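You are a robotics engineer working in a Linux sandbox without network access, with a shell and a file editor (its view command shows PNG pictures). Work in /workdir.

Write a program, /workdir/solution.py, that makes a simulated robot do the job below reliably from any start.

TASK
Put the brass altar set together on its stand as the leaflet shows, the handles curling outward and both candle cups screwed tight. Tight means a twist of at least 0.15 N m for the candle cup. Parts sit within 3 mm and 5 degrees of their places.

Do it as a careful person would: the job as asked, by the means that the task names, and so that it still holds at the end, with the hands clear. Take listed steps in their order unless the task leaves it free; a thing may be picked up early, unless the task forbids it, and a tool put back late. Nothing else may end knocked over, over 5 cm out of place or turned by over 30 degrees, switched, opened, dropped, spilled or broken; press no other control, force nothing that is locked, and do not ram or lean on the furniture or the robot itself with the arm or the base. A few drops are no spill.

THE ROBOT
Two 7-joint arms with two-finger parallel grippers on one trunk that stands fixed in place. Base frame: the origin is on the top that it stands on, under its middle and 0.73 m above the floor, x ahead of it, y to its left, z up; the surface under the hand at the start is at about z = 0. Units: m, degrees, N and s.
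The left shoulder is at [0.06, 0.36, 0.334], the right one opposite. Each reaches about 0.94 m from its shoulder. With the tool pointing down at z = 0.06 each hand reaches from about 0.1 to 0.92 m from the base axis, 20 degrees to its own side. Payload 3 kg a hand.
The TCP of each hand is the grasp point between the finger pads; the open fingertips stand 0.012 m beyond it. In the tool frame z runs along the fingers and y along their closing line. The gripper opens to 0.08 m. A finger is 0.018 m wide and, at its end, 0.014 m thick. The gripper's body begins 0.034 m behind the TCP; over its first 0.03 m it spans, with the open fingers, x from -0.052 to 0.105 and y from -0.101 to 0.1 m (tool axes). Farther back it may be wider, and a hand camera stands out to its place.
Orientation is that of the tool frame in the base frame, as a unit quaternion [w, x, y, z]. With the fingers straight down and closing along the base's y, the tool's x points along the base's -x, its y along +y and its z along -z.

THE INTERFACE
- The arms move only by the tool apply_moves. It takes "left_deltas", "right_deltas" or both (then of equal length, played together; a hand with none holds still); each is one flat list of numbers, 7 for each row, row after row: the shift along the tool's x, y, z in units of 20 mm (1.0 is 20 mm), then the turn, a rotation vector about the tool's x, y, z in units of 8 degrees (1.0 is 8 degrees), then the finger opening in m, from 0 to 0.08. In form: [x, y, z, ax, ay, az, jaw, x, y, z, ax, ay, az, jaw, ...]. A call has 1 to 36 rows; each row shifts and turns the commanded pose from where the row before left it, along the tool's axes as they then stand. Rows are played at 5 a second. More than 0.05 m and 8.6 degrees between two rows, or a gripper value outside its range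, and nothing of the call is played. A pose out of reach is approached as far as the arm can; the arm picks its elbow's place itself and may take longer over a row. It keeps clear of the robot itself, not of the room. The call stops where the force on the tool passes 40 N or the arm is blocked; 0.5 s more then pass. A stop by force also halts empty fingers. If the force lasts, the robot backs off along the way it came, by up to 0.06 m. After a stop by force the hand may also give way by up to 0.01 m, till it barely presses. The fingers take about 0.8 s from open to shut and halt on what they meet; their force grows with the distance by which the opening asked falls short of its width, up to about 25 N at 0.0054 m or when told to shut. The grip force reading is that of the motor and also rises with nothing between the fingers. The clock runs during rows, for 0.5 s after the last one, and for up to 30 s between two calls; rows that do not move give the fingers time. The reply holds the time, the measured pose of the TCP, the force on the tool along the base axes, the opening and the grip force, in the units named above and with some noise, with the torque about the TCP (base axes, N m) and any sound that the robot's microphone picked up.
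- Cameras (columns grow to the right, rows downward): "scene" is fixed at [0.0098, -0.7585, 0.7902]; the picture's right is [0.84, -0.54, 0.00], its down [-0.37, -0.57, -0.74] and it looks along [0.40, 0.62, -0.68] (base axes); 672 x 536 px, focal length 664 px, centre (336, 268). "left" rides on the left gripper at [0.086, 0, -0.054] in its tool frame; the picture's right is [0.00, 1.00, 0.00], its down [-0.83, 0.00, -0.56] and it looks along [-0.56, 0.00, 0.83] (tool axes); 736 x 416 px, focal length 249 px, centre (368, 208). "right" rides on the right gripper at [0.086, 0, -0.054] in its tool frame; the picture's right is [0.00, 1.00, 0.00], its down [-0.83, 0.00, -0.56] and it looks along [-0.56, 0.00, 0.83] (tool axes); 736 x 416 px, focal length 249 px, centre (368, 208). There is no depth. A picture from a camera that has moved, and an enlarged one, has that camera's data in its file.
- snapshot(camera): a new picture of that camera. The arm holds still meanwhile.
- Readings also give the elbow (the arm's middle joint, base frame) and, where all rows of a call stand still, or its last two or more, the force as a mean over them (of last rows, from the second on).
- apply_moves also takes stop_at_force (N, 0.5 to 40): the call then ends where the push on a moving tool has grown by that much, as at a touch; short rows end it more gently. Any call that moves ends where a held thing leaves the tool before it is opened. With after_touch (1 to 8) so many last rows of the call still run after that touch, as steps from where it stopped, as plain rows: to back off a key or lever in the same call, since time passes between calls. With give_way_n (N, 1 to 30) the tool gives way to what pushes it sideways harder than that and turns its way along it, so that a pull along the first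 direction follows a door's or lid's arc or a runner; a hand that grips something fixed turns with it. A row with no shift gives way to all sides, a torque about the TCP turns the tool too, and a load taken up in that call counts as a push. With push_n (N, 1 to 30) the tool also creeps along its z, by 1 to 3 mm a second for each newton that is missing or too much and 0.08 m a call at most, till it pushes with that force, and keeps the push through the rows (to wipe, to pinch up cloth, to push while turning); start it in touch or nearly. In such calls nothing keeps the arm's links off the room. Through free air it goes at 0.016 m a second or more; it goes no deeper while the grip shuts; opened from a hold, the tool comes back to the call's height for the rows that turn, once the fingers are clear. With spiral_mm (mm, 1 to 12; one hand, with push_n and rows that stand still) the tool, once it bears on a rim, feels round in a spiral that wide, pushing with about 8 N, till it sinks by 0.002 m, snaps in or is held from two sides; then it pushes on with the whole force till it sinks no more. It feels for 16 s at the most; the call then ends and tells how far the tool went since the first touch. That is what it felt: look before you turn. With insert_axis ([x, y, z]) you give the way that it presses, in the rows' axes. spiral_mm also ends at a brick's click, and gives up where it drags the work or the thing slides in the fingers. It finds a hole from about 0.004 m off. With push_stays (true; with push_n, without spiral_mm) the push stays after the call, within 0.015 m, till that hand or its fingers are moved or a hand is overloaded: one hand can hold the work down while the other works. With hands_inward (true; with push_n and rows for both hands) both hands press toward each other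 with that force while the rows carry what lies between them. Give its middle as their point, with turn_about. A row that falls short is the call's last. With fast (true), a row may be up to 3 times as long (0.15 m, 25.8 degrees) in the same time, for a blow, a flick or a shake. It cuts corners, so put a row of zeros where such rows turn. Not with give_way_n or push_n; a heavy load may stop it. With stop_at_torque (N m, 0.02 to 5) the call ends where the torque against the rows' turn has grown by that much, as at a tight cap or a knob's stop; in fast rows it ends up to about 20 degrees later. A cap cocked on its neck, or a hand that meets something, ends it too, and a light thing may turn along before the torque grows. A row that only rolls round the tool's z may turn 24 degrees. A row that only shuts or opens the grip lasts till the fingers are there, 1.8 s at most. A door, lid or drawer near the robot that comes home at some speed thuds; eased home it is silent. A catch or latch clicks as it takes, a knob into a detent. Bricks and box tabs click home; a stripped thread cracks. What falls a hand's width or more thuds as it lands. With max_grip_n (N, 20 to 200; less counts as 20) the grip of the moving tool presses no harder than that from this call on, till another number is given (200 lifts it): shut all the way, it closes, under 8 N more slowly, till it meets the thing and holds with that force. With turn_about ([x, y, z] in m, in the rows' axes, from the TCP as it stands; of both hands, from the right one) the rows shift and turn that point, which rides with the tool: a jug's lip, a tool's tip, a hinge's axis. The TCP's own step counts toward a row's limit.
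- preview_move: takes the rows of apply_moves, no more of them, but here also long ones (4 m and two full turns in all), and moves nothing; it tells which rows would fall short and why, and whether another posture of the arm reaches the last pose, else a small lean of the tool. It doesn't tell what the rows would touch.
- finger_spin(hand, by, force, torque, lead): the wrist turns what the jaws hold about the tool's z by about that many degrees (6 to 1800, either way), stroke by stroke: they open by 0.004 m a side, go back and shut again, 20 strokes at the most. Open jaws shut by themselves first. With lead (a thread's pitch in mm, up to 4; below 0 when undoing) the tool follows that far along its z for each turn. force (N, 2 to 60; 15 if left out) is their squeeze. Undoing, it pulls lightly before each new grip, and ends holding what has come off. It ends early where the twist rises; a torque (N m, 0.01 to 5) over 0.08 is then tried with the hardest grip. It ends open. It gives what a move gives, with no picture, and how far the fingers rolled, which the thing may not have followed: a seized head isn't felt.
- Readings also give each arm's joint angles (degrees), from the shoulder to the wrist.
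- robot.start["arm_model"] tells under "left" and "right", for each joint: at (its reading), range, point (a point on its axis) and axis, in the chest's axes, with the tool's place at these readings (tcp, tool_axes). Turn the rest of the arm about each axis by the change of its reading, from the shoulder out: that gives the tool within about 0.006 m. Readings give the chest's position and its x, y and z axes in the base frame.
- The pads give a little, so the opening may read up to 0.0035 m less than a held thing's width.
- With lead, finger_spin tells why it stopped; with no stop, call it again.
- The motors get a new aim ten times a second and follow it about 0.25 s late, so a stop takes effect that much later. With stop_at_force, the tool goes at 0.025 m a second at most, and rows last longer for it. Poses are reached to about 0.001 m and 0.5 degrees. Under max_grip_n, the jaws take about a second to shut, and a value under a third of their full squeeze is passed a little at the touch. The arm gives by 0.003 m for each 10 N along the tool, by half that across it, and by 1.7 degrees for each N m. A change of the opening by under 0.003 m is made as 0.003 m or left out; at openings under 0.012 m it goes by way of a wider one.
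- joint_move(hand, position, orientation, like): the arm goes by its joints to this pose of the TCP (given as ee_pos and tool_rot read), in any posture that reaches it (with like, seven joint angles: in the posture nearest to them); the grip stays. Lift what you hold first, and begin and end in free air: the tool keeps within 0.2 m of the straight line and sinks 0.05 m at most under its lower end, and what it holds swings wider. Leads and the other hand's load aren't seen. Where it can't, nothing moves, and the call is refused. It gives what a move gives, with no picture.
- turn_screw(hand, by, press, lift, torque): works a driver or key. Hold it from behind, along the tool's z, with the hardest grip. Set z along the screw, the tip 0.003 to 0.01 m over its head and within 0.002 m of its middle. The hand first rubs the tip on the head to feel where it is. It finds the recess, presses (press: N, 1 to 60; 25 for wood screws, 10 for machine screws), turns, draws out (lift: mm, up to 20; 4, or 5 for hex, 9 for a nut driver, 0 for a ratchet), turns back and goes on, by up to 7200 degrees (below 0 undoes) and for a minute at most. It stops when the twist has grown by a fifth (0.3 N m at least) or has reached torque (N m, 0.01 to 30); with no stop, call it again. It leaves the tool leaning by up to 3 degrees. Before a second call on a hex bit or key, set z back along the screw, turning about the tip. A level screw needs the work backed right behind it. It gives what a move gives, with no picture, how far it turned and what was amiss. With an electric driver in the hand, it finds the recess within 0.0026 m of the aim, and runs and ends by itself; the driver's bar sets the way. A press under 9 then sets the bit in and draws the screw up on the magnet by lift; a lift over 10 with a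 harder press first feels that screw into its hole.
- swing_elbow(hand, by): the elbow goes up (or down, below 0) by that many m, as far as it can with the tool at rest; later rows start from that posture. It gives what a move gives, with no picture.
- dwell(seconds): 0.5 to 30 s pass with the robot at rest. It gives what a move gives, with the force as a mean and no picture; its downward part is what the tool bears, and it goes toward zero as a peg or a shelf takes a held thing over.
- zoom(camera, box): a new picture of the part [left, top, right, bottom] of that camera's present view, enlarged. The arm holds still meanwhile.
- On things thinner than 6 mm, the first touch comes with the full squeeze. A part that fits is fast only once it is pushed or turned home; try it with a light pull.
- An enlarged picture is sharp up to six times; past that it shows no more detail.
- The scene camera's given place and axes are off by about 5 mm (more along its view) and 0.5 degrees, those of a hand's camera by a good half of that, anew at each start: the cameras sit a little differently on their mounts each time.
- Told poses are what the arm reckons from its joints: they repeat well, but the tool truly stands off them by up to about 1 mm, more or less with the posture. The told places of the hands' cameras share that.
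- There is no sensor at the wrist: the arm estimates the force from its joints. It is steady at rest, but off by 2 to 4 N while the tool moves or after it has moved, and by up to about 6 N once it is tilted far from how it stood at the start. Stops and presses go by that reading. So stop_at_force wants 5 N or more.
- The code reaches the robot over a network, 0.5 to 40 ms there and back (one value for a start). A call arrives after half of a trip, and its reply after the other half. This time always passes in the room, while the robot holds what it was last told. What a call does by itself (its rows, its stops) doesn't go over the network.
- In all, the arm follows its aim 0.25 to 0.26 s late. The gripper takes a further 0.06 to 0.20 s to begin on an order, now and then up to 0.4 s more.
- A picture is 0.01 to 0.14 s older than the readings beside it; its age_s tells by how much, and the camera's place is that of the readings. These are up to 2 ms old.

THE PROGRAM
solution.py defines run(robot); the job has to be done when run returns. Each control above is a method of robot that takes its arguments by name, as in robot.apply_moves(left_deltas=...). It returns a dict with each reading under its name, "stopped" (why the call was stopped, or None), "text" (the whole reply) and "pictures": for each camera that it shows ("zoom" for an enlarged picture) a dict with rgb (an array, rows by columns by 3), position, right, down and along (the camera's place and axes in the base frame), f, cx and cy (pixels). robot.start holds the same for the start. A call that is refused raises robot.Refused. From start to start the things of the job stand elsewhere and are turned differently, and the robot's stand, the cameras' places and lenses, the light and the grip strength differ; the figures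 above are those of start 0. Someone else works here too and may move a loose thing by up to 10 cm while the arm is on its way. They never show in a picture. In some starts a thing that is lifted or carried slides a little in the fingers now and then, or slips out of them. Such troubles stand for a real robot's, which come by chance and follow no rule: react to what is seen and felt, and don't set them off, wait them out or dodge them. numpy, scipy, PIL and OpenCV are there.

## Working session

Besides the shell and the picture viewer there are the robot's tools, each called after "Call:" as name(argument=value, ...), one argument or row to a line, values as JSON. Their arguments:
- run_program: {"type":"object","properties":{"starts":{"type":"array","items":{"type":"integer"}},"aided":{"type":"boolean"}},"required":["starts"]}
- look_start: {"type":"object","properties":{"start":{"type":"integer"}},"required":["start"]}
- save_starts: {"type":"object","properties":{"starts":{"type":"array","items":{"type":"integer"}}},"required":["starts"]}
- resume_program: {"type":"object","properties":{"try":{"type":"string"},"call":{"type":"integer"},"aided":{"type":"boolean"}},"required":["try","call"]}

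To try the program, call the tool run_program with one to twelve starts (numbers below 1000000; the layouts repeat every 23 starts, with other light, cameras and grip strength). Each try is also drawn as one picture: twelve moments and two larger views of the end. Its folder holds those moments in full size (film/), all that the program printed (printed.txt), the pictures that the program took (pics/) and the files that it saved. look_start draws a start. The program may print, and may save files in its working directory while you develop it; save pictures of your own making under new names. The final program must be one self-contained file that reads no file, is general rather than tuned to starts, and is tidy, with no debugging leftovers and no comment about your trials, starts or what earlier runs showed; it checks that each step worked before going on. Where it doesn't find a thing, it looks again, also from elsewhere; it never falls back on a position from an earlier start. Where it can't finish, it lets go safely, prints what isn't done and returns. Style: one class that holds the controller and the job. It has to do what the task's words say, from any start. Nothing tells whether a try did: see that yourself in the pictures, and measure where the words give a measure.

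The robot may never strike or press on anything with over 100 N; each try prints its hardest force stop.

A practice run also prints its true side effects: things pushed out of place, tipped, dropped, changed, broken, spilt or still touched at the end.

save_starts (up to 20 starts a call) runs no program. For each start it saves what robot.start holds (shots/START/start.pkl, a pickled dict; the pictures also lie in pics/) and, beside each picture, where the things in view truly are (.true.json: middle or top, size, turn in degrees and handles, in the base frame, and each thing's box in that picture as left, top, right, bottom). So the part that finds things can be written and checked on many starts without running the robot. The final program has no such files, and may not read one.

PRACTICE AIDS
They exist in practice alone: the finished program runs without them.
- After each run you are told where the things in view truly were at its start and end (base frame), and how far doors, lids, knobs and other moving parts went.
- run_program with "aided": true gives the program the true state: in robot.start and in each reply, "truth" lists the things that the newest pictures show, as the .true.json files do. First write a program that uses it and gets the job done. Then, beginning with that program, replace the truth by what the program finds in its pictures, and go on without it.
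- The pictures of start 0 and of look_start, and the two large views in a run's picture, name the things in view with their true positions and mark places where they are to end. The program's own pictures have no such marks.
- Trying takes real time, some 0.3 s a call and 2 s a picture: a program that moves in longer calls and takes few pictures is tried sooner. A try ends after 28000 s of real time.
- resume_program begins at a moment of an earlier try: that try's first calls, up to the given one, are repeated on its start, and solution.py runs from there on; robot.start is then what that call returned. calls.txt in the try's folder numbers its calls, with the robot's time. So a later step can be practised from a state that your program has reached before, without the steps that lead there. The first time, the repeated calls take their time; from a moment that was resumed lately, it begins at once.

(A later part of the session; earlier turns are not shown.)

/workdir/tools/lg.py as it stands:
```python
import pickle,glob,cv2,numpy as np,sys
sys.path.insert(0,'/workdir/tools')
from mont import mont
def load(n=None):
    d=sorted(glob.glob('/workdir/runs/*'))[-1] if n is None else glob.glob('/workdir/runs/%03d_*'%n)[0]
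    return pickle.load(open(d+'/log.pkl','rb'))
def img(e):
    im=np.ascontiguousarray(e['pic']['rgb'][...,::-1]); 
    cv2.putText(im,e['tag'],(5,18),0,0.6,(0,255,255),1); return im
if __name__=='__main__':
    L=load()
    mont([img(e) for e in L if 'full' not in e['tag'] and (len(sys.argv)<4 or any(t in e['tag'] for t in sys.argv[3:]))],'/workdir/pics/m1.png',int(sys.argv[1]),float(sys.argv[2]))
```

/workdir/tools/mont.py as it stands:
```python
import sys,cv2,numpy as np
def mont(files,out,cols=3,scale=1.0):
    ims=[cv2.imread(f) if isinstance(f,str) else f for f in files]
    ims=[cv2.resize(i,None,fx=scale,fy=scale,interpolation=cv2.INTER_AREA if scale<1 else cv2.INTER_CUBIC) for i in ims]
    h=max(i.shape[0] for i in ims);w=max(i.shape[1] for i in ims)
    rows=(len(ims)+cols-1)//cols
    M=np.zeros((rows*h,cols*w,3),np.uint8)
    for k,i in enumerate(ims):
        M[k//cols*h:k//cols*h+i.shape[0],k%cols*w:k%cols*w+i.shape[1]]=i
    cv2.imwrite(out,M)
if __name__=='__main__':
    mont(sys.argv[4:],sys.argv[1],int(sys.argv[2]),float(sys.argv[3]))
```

```bash
cd /workdir && cut -c1-200 runs/011*/out.txt | sed -e 's/ q \[.*\]//' -e 's/  */ /g' -e 's/ z \[[^]]*\]//'; python3 tools/lg.py 5 0.5 censer handle lid stem pan
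```

```text
[32 22] calibrated left 0.9505400795906765 [ 0.335 -0.0043 0.0114] [-0.4991 0.1016 -1.6816]
[65 46] calibrated right 0.8984332793084819 [ 0.3345 -0.0061 0.0127] [-1.7674 0.222 1.7926]
[65 46] ===== censer plan 0.18043111058752662 left 0
[79 55] confirm censer 0.95 436 [-1.0964 0.147 -0.92 ] 0.6
[84 58] at grip None [ 0.3879 0.1504 -0.2262]
[86 62] shut left [0.4699 0.3952 0.1047] F [-0.5, 1.6, 2.7] T [-0.1, -0.13, -0.12] w 0.0513 g 25.2 
[88 64] lifted left [0.4691 0.396 0.1641] F [-1.8, -0.8, -6.5] T [0.0, -0.21, -0.02] w 0.0513 g 24.9 
[88 65] in hand censer 0.92 411 [-0.9117 0.4072 0.0195] [ 0.1857 0.1948 -0.1165] w 0.0513
[94 74] in hand censer 0.90 270 [ 0.0277 -0.0157 -0.0006] [-0.0663 0.0415 0.0699] w 0.0513
[94 74] confirm stand 0.92 508 [ 0.2336 1.4709 -0.9636] 0.2
[97 78] above None [ 0.0852 0.0067 12.2717] ang 0.18
[97 78] left [ 0.3361 -0.0044 0.1321] F [0.0, -0.9, -1.9] T [0.09, -0.17, 0.01] w 0.0513 g 24.7 
[98 80] down stopped in row 5 (left hand): the force on the tool changed by as much as was asked; the commanded pose now lies on the row's line, as far along as the tool got [0.0852 0.3067 1.9717]
[98 80] left [ 0.3361 -0.0041 0.1218] F [1.2, 1.1, -1.3] T [0.02, 0.18, 0.11] w 0.0513 g 25.1 stopped in row 5 (left hand): the
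[98 81] in hand censer 0.92 273 [-0.0503 0.0515 -0.0518] [ 0.0938 0.3568 -0.0063] w 0.0513
[98 81] part in base [ 0.3202 0.613 17.0209]
[101 84] confirm censer 0.95 272 [-0.2476 -0.4177 -0.401 ] 0.4
[101 84] part in base [ 0.0744 0.1966 16.6175] lean 0.2
[101 84] ===== handle plan 0.3286458327479458 right 0
[115 94] confirm handle 1.00 97 [-0.525 0.0806 -0.0266] 0.3
[121 98] at grip None [-0.6137 -0.0438 0.4733]
[122 100] shut right [0.4496 0.0698 0.0617] F [-0.4, 0.7, -0.8] T [-0.02, -0.14, 0.09] w 0.0061 g 25.3 
[124 104] lifted right [0.4496 0.0692 0.1227] F [0.6, 1.6, -2.0] T [-0.13, 0.0, -0.09] w 0.0061 g 25.0 
[124 104] in hand handle 0.94 214 [-0.1985 0.2628 -0.5334] [ 0.1435 -0.7937 -0.0274] w 0.0061
[126 107] in hand handle 0.75 68 [-0.0213 0.0754 -0.003 ] [0.0516 0.0352 0.0404] w 0.0061
[126 107] confirm censer 0.90 215 [-0.0729 -1.1614 0.9742] 0.0
[128 111] above None [ 0.1106 0.2425 15.0644] ang 0.04
[128 111] right [0.3358 0.0402 0.1588] F [0.7, 3.5, 0.4] T [-0.34, 0.09, -0.03] w 0.0061 g 25.2 
[130 116] down stopped in row 5 (right hand): the force on the tool changed by as much as was asked; the commanded pose now lies on the row's line, as far along as the tool got [ 0.4106 0.2425 -1.335
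[130 116] right [0.3361 0.0402 0.1424] F [-1.3, 2.0, 2.8] T [-0.04, -0.15, 0.12] w 0.0061 g 24.9 stopped in row 5 (right hand): the for
[130 116] in hand handle 1.00 12 [-0.0042 -0.0761 0.0021] [-0.0299 0.015 0.008 ] w 0.0061
[130 116] part in base [ 0.3986 46.2934 65.9653]
[133 122] confirm handle 0.00 0 [0. 0. 0.] 0.0
[133 122] part in base [ 0.3986 46.2934 65.9653] lean 0.3
[133 122] ===== handle plan 0.2955173938292065 left 0
[145 131] confirm handle 0.99 98 [ 0.109 0.0244 -0.0263] 0.5
[151 135] at grip None [-0.1874 -0.2828 -0.2273]
[152 136] shut left [ 0.4497 -0.0792 0.0622] F [0.3, -0.7, 2.0] T [-0.18, 0.04, 0.18] w 0.0061 g 25.1 
[154 140] lifted left [ 0.4498 -0.0788 0.1227] F [-1.1, 0.4, -1.2] T [-0.11, -0.25, -0.13] w 0.0061 g 24.6 
[154 141] in hand handle 0.94 191 [-0.0473 -0.189 0.5375] [-0.2301 -0.5654 0.046 ] w 0.0061
[155 143] in hand handle 0.90 59 [-0.0177 -0.083 -0.0154] [-0.053 0.0079 -0.0167] w 0.0061
[155 143] confirm censer 0.91 194 [ 0.4154 0.2823 -0.368 ] 0.1
[158 148] above None [ 0.3359 0.3567 15.1952] ang 0.27
[158 148] left [ 0.3362 -0.05 0.1602] F [1.1, -0.2, -0.4] T [0.09, -0.02, -0.01] w 0.0061 g 25.3 
[159 150] down stopped in row 3 (left hand): the force on the tool changed by as much as was asked; the commanded pose now lies on the row's line, as far along as the tool got [ 0.2359 -0.1433 11.2952
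[159 150] left [ 0.3361 -0.0505 0.1563] F [-0.2, 0.8, 0.3] T [0.0, -0.12, -0.04] w 0.0061 g 25.1 stopped in row 3 (left hand): the for
[159 151] in hand handle 0.00 0 [ 0. -0. -0.] [-0. -0. -0.] w 0.0061
[159 151] part in base [ 0.0371 -46.1747 78.5971]
[162 158] confirm handle 0.00 0 [0. 0. 0.] 0.0
[162 158] part in base [ 0.0371 -46.1747 78.5971] lean 0.4
[162 159] ===== lid plan 0.25951956749726135 left -15
[169 165] confirm lid 0.82 240 [ 0.3437 -0.3716 -0.6965] 0.2
[175 169] at grip None [-0.2589 0.449 0.6562]
[176 171] shut left [ 0.3249 -0.4081 0.0551] F [0.0, 0.2, 0.5] T [-0.06, -0.05, -0.09] w 0.0186 g 24.8 
[178 173] lifted left [ 0.3245 -0.4078 0.1159] F [-0.3, -0.5, -1.8] T [-0.02, -0.12, -0.1] w 0.0186 g 24.7 
[178 173] in hand lid 0.81 218 [-0.1425 0.231 0.3056] [ 0.1726 -0.1097 -0.0518] w 0.0186
[178 174] travel refused: it found no way there; nothing moved
[183 180] in hand lid 0.79 107 [-0.0378 -0.1476 0.3003] [-0.0948 -0.1011 0.0202] w 0.0186
[183 180] confirm censer 0.91 211 [ 0.1546 0.6947 -0.0305] 0.0
[186 183] above None [ 0.0108 -0.5499 10.6884] ang 0.37
[186 183] left [ 0.3369 -0.0053 0.1784] F [-2.0, 1.4, 0.7] T [-0.18, -0.58, -0.13] w 0.0186 g 24.9 
[187 186] down stopped in row 4 (left hand): the force on the tool changed by as much as was asked; the commanded pose now lies on the row's line, as far along as the tool got [ 0.3108 -0.1499 -0.6116
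[187 186] left [ 0.3372 -0.0049 0.1671] F [-2.4, 1.6, 1.4] T [-0.22, -0.38, -0.01] w 0.0186 g 24.6 stopped in row 4 (left hand)
[187 187] in hand lid 0.85 68 [-0.0538 -0.0821 -0.0769] [-0.135 0.33 0.0355] w 0.0186
[187 187] part in base [ 0.5374 -0.0882 94.4729]
[190 190] confirm lid 0.82 92 [ 0.1133 -0.0072 -0.0429] 0.1
[190 190] part in base [ 0.6392 -0.0375 94.4306] lean 0.1
[190 191] ===== stem plan 0.45673466032468285 right 0
[204 201] travel refused: it found no way there; nothing moved
[204 202] ===== stem plan 0.37500083406619916 left 0
[221 213] confirm stem 0.76 213 [-1.1532 0.4329 -0.2427] 1.1
[227 217] at grip None [0.2644 0.1217 0.1395]
[228 219] shut left [ 0.4835 -0.2317 0.0776] F [-0.7, 0.4, 3.5] T [0.01, -0.25, 0.09] w 0.0209 g 25.5 
[230 222] lifted left [ 0.4831 -0.2311 0.1378] F [-0.3, 1.5, -3.2] T [-0.19, -0.04, -0.09] w 0.0209 g 25.1 
[230 222] in hand stem 0.95 193 [-0.0112 -0.0445 0.0376] [ 0.0473 0.9832 -0.0029] w 0.0209
[234 227] in hand stem 0.75 156 [0.2965 0.02 0.7825] [ 0.1006 -0.2683 -0.005 ] w 0.0206
[234 227] confirm stand 0.97 253 [ 0.2255 -0.2221 -0.1934] 0.0
[237 229] above None [-0.4462 -0.5347 96.9052] ang 0.36
[237 229] left [ 0.3344 -0.1275 0.2271] F [0.5, 0.4, 0.6] T [-0.13, -0.03, 0.0] w 0.0206 g 25.2 
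[242 236] down stopped in row 22 (left hand): the force on the tool changed by as much as was asked; the commanded pose now lies on the row's line, as far along as the tool got [ 0.9538 -0.5347 0.105
[242 236] left [ 0.3358 -0.1275 0.1303] F [-0.2, -0.6, 1.4] T [0.1, -0.22, -0.02] w 0.0206 g 25.1 stopped in row 22 (left hand)
[242 237] in hand stem 0.89 83 [-0.0985 -0.0222 -0.0407] [ 0.0371 -0.4395 0.0013] w 0.0206
[242 237] part in base [ 0.397 -122.2861 52.1498]
[244 239] confirm stem 0.70 91 [-0.1571 -0.3532 0.0542] 0.2
[244 239] part in base [ 0.0367 -122.4252 52.2064] lean 0.4
[244 241] ===== pan plan 0.33470644320581494 right 0
[261 250] travel refused: it found no way there; nothing moved
[261 251] ===== pan plan 0.9453521544714527 left -20
[278 263] confirm pan 0.95 211 [ 0.3109 0.2477 -0.4745] 0.1
[284 267] at grip None [-0.6047 0.1359 0.4176]
[286 269] shut left [ 0.4062 -0.4008 0.0281] F [1.5, 1.5, 3.1] T [0.02, 0.09, -0.21] w 0.0539 g 25.3 
[288 272] lifted left [ 0.406 -0.401 0.0879] F [0.5, 0.3, -1.4] T [-0.09, 0.02, -0.05] w 0.0539 g 25.2 
[288 273] in hand pan 0.98 146 [-0.1345 -0.1248 0.1483] [-0.06 0.3129 0.0227] w 0.0539
[293 282] in hand pan 0.83 128 [-0.0845 0.0458 0.1345] [-0.1072 0.202 0.041 ] w 0.0539
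[293 282] confirm stand 1.00 125 [ 0.0114 0.4433 -0.0806] 0.0
[296 285] above None [ 0.1386 0.1672 31.5379] ang 0.44
[296 285] left [ 0.3344 -0.1251 0.1777] F [1.7, -0.8, 0.7] T [0.19, 0.12, -0.02] w 0.0539 g 25.2 
[298 289] down stopped in row 8 (left hand): the force on the tool changed by as much as was asked; the commanded pose now lies on the row's line, as far along as the tool got [-0.3614 -0.5328 -0.1621
[298 289] left [ 0.3339 -0.1258 0.146 ] F [-0.9, -1.6, 0.1] T [0.15, -0.05, 0.1] w 0.0539 g 24.9 stopped in row 8 (left hand): the for
[298 290] in hand pan 0.90 87 [-0.1693 -0.0224 -0.0629] [-0.1017 0.6234 0.0387] w 0.0539
[298 290] part in base [ -0.3268 -122.5318 117.9466]
[301 293] confirm pan 0.84 165 [ 0.2831 0.5699 -0.6353] 1.0
[301 293] part in base [ -0.951 -122.4006 117.3128] lean 1.4
```

View /workdir/pics/m1.png

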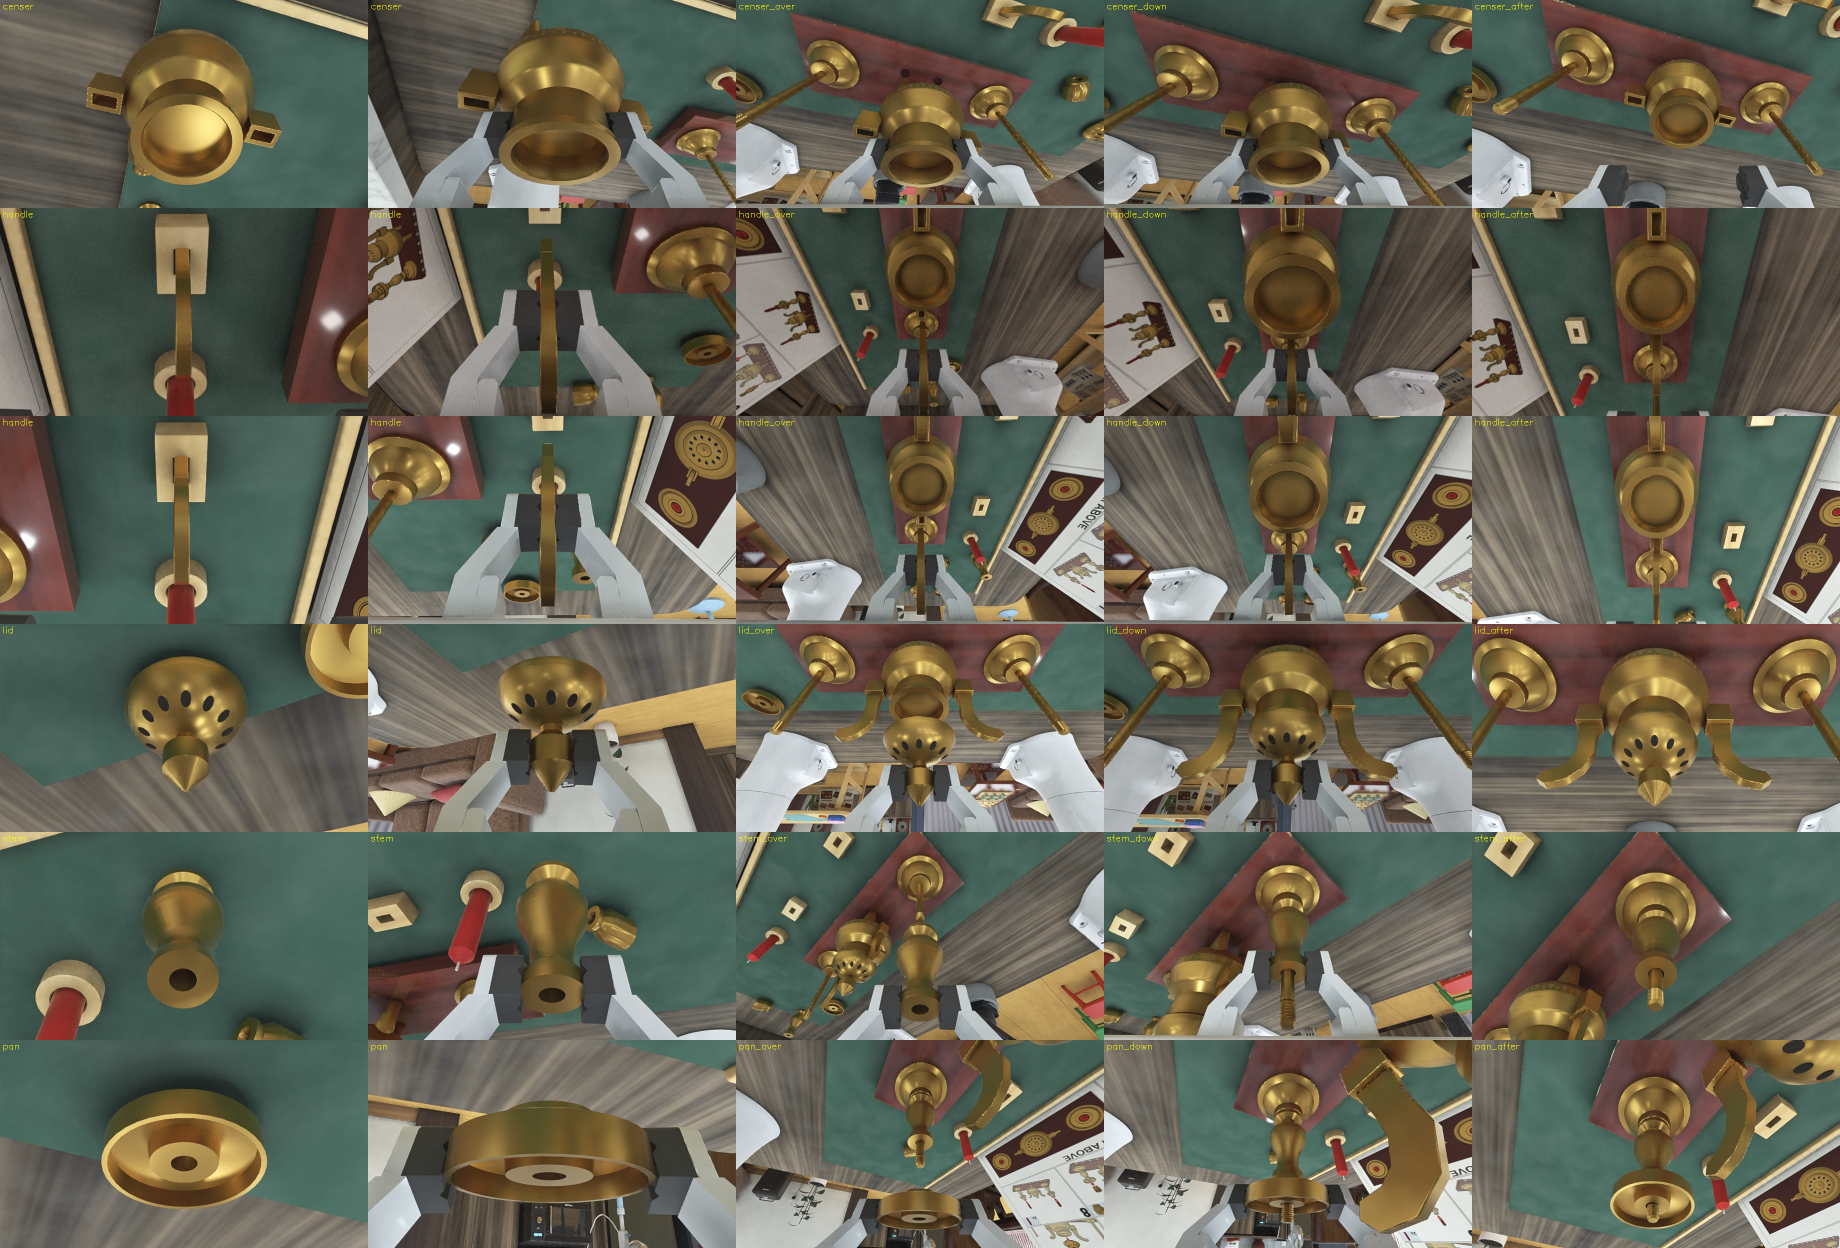

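```bash
cd /workdir && cat build.sh && wc -l src/*.py dev/*.py tools/*.py && cat src/10_head.py src/20_shapes.py
```

```text
#!/bin/bash
cd /workdir
if [ -n "$1" ]; then cat $(ls src/*.py | grep -v 99_) dev/common.py "$@" > solution.py; else cat src/*.py > solution.py; fi
python3 -m py_compile solution.py
   95 src/10_head.py
  121 src/20_shapes.py
  278 src/30_arm.py
  184 src/40_see.py
  154 src/60_handle.py
   89 dev/base.py
   65 dev/common.py
   18 dev/e1.py
   26 dev/e10.py
   13 dev/e11.py
   35 dev/e2.py
   31 dev/e3.py
   29 dev/e4.py
   22 dev/e5.py
   36 dev/phys.py
   69 tools/bundle.py
   12 tools/lg.py
   12 tools/mont.py
   27 tools/off.py
   33 tools/ortho.py
   50 tools/refine.py
   17 tools/tab.py
 1416 total
"""Assembles the brass altar set on its stand with two arms and their hand cameras."""
import cv2
import numpy as np
from scipy import ndimage
from scipy.spatial import ConvexHull
from scipy.spatial.transform import Rotation

X, Y, Z = np.eye(3)
HANDS = ("left", "right")
OPEN = 0.08


# ---------------------------------------------------------------- geometry
# A pose is a 4 x 4 matrix. Lengths are in m and angles in degrees.

def unit(v):
    v = np.asarray(v, float)
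    return v / np.linalg.norm(v, axis=-1, keepdims=True)


def turn(axis, degrees):
    """The pose that turns about an axis through the origin."""
    pose = np.eye(4)
    pose[:3, :3] = Rotation.from_rotvec(unit(axis) * np.radians(degrees)).as_matrix()
    return pose


def shift(x, y=None, z=None):
    pose = np.eye(4)
    pose[:3, 3] = x if y is None else (x, y, z)
    return pose


def nudge(step):
    """The pose of a small step: a shift, then a rotation vector in radians."""
    pose = shift(step[:3])
    pose[:3, :3] = Rotation.from_rotvec(step[3:6]).as_matrix()
    return pose


def inverse(pose):
    return np.linalg.inv(pose)


def carry(pose, points):
    """Points moved by one pose, or by each of a stack of poses."""
    return points @ np.swapaxes(pose[..., :3, :3], -1, -2) + pose[..., None, :3, 3]


def apart(a, b):
    """The distance and the angle between two poses."""
    cosine = (np.trace(a[:3, :3].T @ b[:3, :3]) - 1) / 2
    return np.linalg.norm(a[:3, 3] - b[:3, 3]), np.degrees(np.arccos(np.clip(cosine, -1, 1)))


def lean(pose):
    """The angle between a pose's z and the vertical."""
    return np.degrees(np.arccos(np.clip(pose[2, 2], -1, 1)))


def heading(v):
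    return np.degrees(np.arctan2(v[1], v[0]))


def about(point, move):
    """The same move, with its turn about a point."""
    return shift(point) @ move @ shift(-np.asarray(point))


DOWN = turn(Y, 180)
MOUNT = np.array([[0, -0.8262, -0.5634, 0.086], [1, 0, 0, 0], [0, -0.5634, 0.8262, -0.054], [0, 0, 0, 1]])
MOUNT[:3, :3] = Rotation.from_matrix(MOUNT[:3, :3]).as_matrix()


def hand_balls(opening):
    """Balls (x, y, z, radius) that fill the hand, in the tool frame; the fingers' come first."""
    balls = []
    for side in (-1, 1):
        inner = opening / 2
        balls += [(x, side * (inner + y), z, 0.004) for x in (-0.0055, 0.0055) for y in (0.004, 0.0105)
                  for z in (-0.002, 0.0085)]
        balls += [(x, side * (inner + y), z, 0.007) for x in (-0.004, 0.004)
                  for y, z in ((0.013, -0.012), (0.018, -0.021), (0.019, -0.031))]
    balls += [(x, y, -0.042, 0.007) for x in (-0.013, 0.013) for y in np.linspace(-0.094, 0.094, 15)]
    balls += [(0, y, -0.058, 0.023) for y in np.linspace(-0.081, 0.081, 9)]
    balls += [(0, y, -0.088, 0.031) for y in np.linspace(-0.075, 0.075, 6)]
    balls += [(-0.047, y, z, 0.007) for y in (-0.015, 0, 0.015) for z in (-0.051, -0.078)]
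    balls += [(-0.04, 0, -0.064, 0.017), (0.094, 0, -0.066, 0.018), (0.065, 0, -0.08, 0.01), (0.045, 0, -0.088, 0.01)]
    balls += [(0.096, y, -0.053, 0.005) for y in (-0.009, 0.009)]
    balls += [(0, 0, -0.14, 0.052), (0, 0.058, -0.13, 0.036), (0, -0.085, -0.112, 0.024), (0, 0, -0.19, 0.055),
              (0, 0, -0.23, 0.055)]
    return np.array(balls)


FINGER_BALLS = 28


# ---------------------------------------------------------------- the things
# A shape is a list of convex pieces, each given by its corner points. A part's z runs up from its foot.

def lathe(profile, sides, x=0.0, y=0.0):
    """The pieces of a turned body, from its profile of (radius, height) in mm."""
    profile = np.array(profile, float)
    steps = np.diff(profile, axis=0)
    hollows = 1 + np.flatnonzero(steps[:-1, 0] * steps[1:, 1] < steps[:-1, 1] * steps[1:, 0])
    angles = np.linspace(0, 2 * np.pi, sides, endpoint=False)
    runs = [profile[a:b + 1] for a, b in zip([0, *hollows], [*hollows, len(profile)])]
    return [np.concatenate([np.c_[x + r * np.cos(angles), y + r * np.sin(angles), np.full(sides, z)]
                            for r, z in run]) / 1000 for run in runs if run[-1, 1] > run[0, 1]]


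def plate(corners, thickness):
    """A piece from its corners (y, z) and its thickness along x, in mm."""
    return np.array([(x, y, z) for y, z in corners for x in (-thickness / 2, thickness / 2)]) / 1000


def block(xs, ys, zs):
    """A piece from its spans in mm."""
    return np.array([(x, y, z) for x in xs for y in ys for z in zs]) / 1000


ROD_Y, ROD_TOP, COLLAR, PLINTH, BOARD = 0.122, 0.146, 0.052, 0.024, 0.012
EAR_Y, EAR_TOP = 0.046, 0.0793
PROFILES = {
    "stand": [(33.9, 27.9), (33.9, 28), (27.5, 31), (25, 37), (13.7, 46.5), (13.7, 52), (3.7, 52), (3.7, 143.7),
              (2.5, 146)],
    "censer": [(8, 27), (22, 30), (33.7, 35.5), (42, 49.3), (42, 59.5), (35.3, 73.2), (25.5, 79.3), (25.5, 99.9),
               (28.1, 99.9), (28.1, 102.9)],
    "leg": [(5.5, 0.2), (5.5, 9), (7.6, 23), (9.5, 36)],
    "lid": [(18.5, 0), (21.3, 2), (21.3, 8), (28, 8), (28, 10.4), (24.3, 17.4), (13.6, 26.2), (4.9, 28.3), (4.9, 31.2),
            (9.5, 35.2), (9.5, 45), (1, 55)],
    "stem": [(13.95, 0), (13.95, 4), (9, 8), (16.8, 21.5), (16.1, 30.5), (9.5, 43), (8.4, 55), (12, 60.1), (12, 66)],
    "pan": [(14, 0), (14, 4.2), (28.05, 8), (28.05, 18)],
    "cup": [(11, 0), (11, 2.9), (9, 6), (14.25, 14.1), (14.25, 36.1)],
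    "candle": [(6, 0), (8, 3), (8, 70), (3, 75)],
    "ring": [(15.7, 0), (15.7, 14)],
}
HANDLE_RUNGS = [((-7.5, 12), (7.5, 12)), ((-6.4, 28.3), (4.8, 29.1)), ((-7.5, 41.2), (4, 41)),
                ((-2.9, 57.3), (7, 51.6)), ((6.4, 66.4), (12.2, 56.9)), ((17.8, 69.5), (18, 58.7)),
                ((23.1, 65.4), (21.2, 59.8))]
ROUND = ("lid", "stem", "pan", "cup", "candle")


def build_shapes(sides):
    shapes = {kind: lathe(PROFILES[kind], sides) for kind in ("censer", "ring", *ROUND)}
    shapes["stand"] = [piece for side in (-1, 1) for piece in lathe(PROFILES["stand"], sides, y=side * 1000 * ROD_Y)]
    for angle in np.radians((60, 180, 300)):
        shapes["censer"] += lathe(PROFILES["leg"], sides // 2, 29 * np.cos(angle), 29 * np.sin(angle))
    shapes["censer"] += [block((-6.5, 6.5), (side * 36.5, side * 55.5), (59.8, 1000 * EAR_TOP)) for side in (-1, 1)]
    shapes["handle"] = [block((-3, 3), (-6, 6), (0, 12))]
    shapes["handle"] += [plate(a + b, 6) for a, b in zip(HANDLE_RUNGS, HANDLE_RUNGS[1:])]
    shapes["block"] = [block((-12.3, 12.3), (-18.3, 18.3), (-2, 12))]
    shapes["plinth"] = [block((-52, 52), (-165, 165), (0, 1000 * PLINTH))]
    shapes["leaflet"] = [carry(turn(Z, -90), plate([(-97, 0), (97, 0), (97, 265), (90, 265), (-97, 6)], 420))]
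    shapes["board"] = [block((-120, 200), (-430, 430), (-1000 * BOARD, 0)), block((189, 200), (-430, 430), (0, 16))]
    shapes["furniture"] = [block((-600, 450), (593, 1200), (-700, 85)), block((-600, 450), (640, 1200), (0, 150)),
                           block((-50, 400), (640, 1200), (0, 290)), block((430, 1000), (-900, 200), (-700, 220))]
    shapes["mast"] = [block((-90, 30), (-60, 60), (0, 1100))]
    return shapes


def build_solid(pieces):
    """The face planes of each piece, the middle and half size of the whole, and points on its skin."""
    hulls = [ConvexHull(piece) for piece in pieces]
    skin = np.concatenate([hull.points[hull.simplices[:, i]] * t + hull.points[hull.simplices[:, i - 1]] * (1 - t)
                           for hull in hulls for i in range(3) for t in (0, 0.25, 0.5, 0.75)])
    low, high = skin.min(0), skin.max(0)
    bevels = unit([v for v in np.mgrid[-1:2, -1:2, -1:2].reshape(3, -1).T if v.any()])
    planes = [np.unique(np.r_[hull.equations, np.c_[bevels, -(hull.points @ bevels.T).max(0)]].round(6), axis=0)
              for hull in hulls]
    return dict(planes=planes, middle=(low + high) / 2, half=(high - low) / 2,
                skin=skin[np.unique((skin / 0.009).round(), axis=0, return_index=True)[1]])


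def outside(kind, points):
    """How far points, given in a thing's frame, lie outside it; near its edges the figure falls a little short."""
    return np.min([(points @ planes[:, :3].T + planes[:, 3]).max(-1) for planes in SOLIDS[kind]["planes"]], 0)


SHAPES = build_shapes(40)
SOLIDS = {kind: build_solid(pieces) for kind, pieces in build_shapes(16).items()}
SCENERY = ("plinth", "leaflet", "board", "furniture", "mast")

# The ways to hold each part: the point between the pads (y, z in mm), the width there (mm), how far toward the
# fingertips that point lies (mm), the hand's headings about the part's z, its tilts from that z, and a cost.
ALL_ROUND = range(0, 360, 15)
HOLDS = {
    "censer": [((0, 89.7), 51, 3, ALL_ROUND, (0, 10, -10, 20, -20, 70, -70, 80, -80, 90, -90), 0)],
    "lid": [((0, 40), 19, 4, ALL_ROUND, (0, 15, -15, 30, -30, 45, -45, 60, -60, 75, -75, 90, -90), 0)],
    "stem": [((0, 62), 24, 4, ALL_ROUND, (0, 15, -15, 30, -30), 0),
             ((0, 27), 33, 4, ALL_ROUND, (45, -45, 60, -60, 75, -75, 90, -90, 120, -120, 135, -135), 0.3)],
    "pan": [((0, 13), 56, 4, ALL_ROUND, (0, 10, -10, 20, -20, 30, -30, 45, -45, 60, -60), 0)],
    "cup": [((0, 26), 28.5, 4, ALL_ROUND, (0, 15, -15, 30, -30, 40, -40, 50, -50, 60, -60, 75, -75, 90, -90,
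                                           120, -120, 135, -135, 150, -150), 0)],
    "candle": [((0, 54), 16, 3, ALL_ROUND, (0, 15, -15, 30, -30), 0),
               ((0, 45), 16, 7, ALL_ROUND, (45, -45, 60, -60, 75, -75, 90, -90), 0.3)],
    "handle": [((-1, 45), 6, 3, (90, 270), (0, 15, -15, 30, -30, 45, -45, 60, -60, 90, -90), 0),
               ((-1.3, 35), 11.4, 10, (0, 180), (60, -60, 75, -75, 90, -90), 1)],
}


def build_grips(kind):
    """Tool poses in the part's frame, with their widths, costs and styles; a style's grips differ only in heading."""
    rows = []
    for number, ((y, z), width, depth, angles, tilts, cost) in enumerate(HOLDS[kind]):
        balls = hand_balls(width / 1000 + 0.01)
        for tilt in tilts:
            for angle in angles:
                tool = shift(0, y / 1000, z / 1000) @ turn(Z, angle) @ turn(Y, tilt) @ DOWN @ shift(0, 0, -depth / 1000)
                if (outside(kind, carry(tool, balls[:, :3])) - balls[:, 3]).min() > -0.001:
                    rows.append((tool, width / 1000, cost + abs(tilt) / 60, 1000 * number + tilt))
    return dict(zip(("tools", "widths", "costs", "styles"), map(np.array, zip(*rows))))


GRIPS = {kind: build_grips(kind) for kind in HOLDS}
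STANDOFF = shift(0, 0, -0.07)
```

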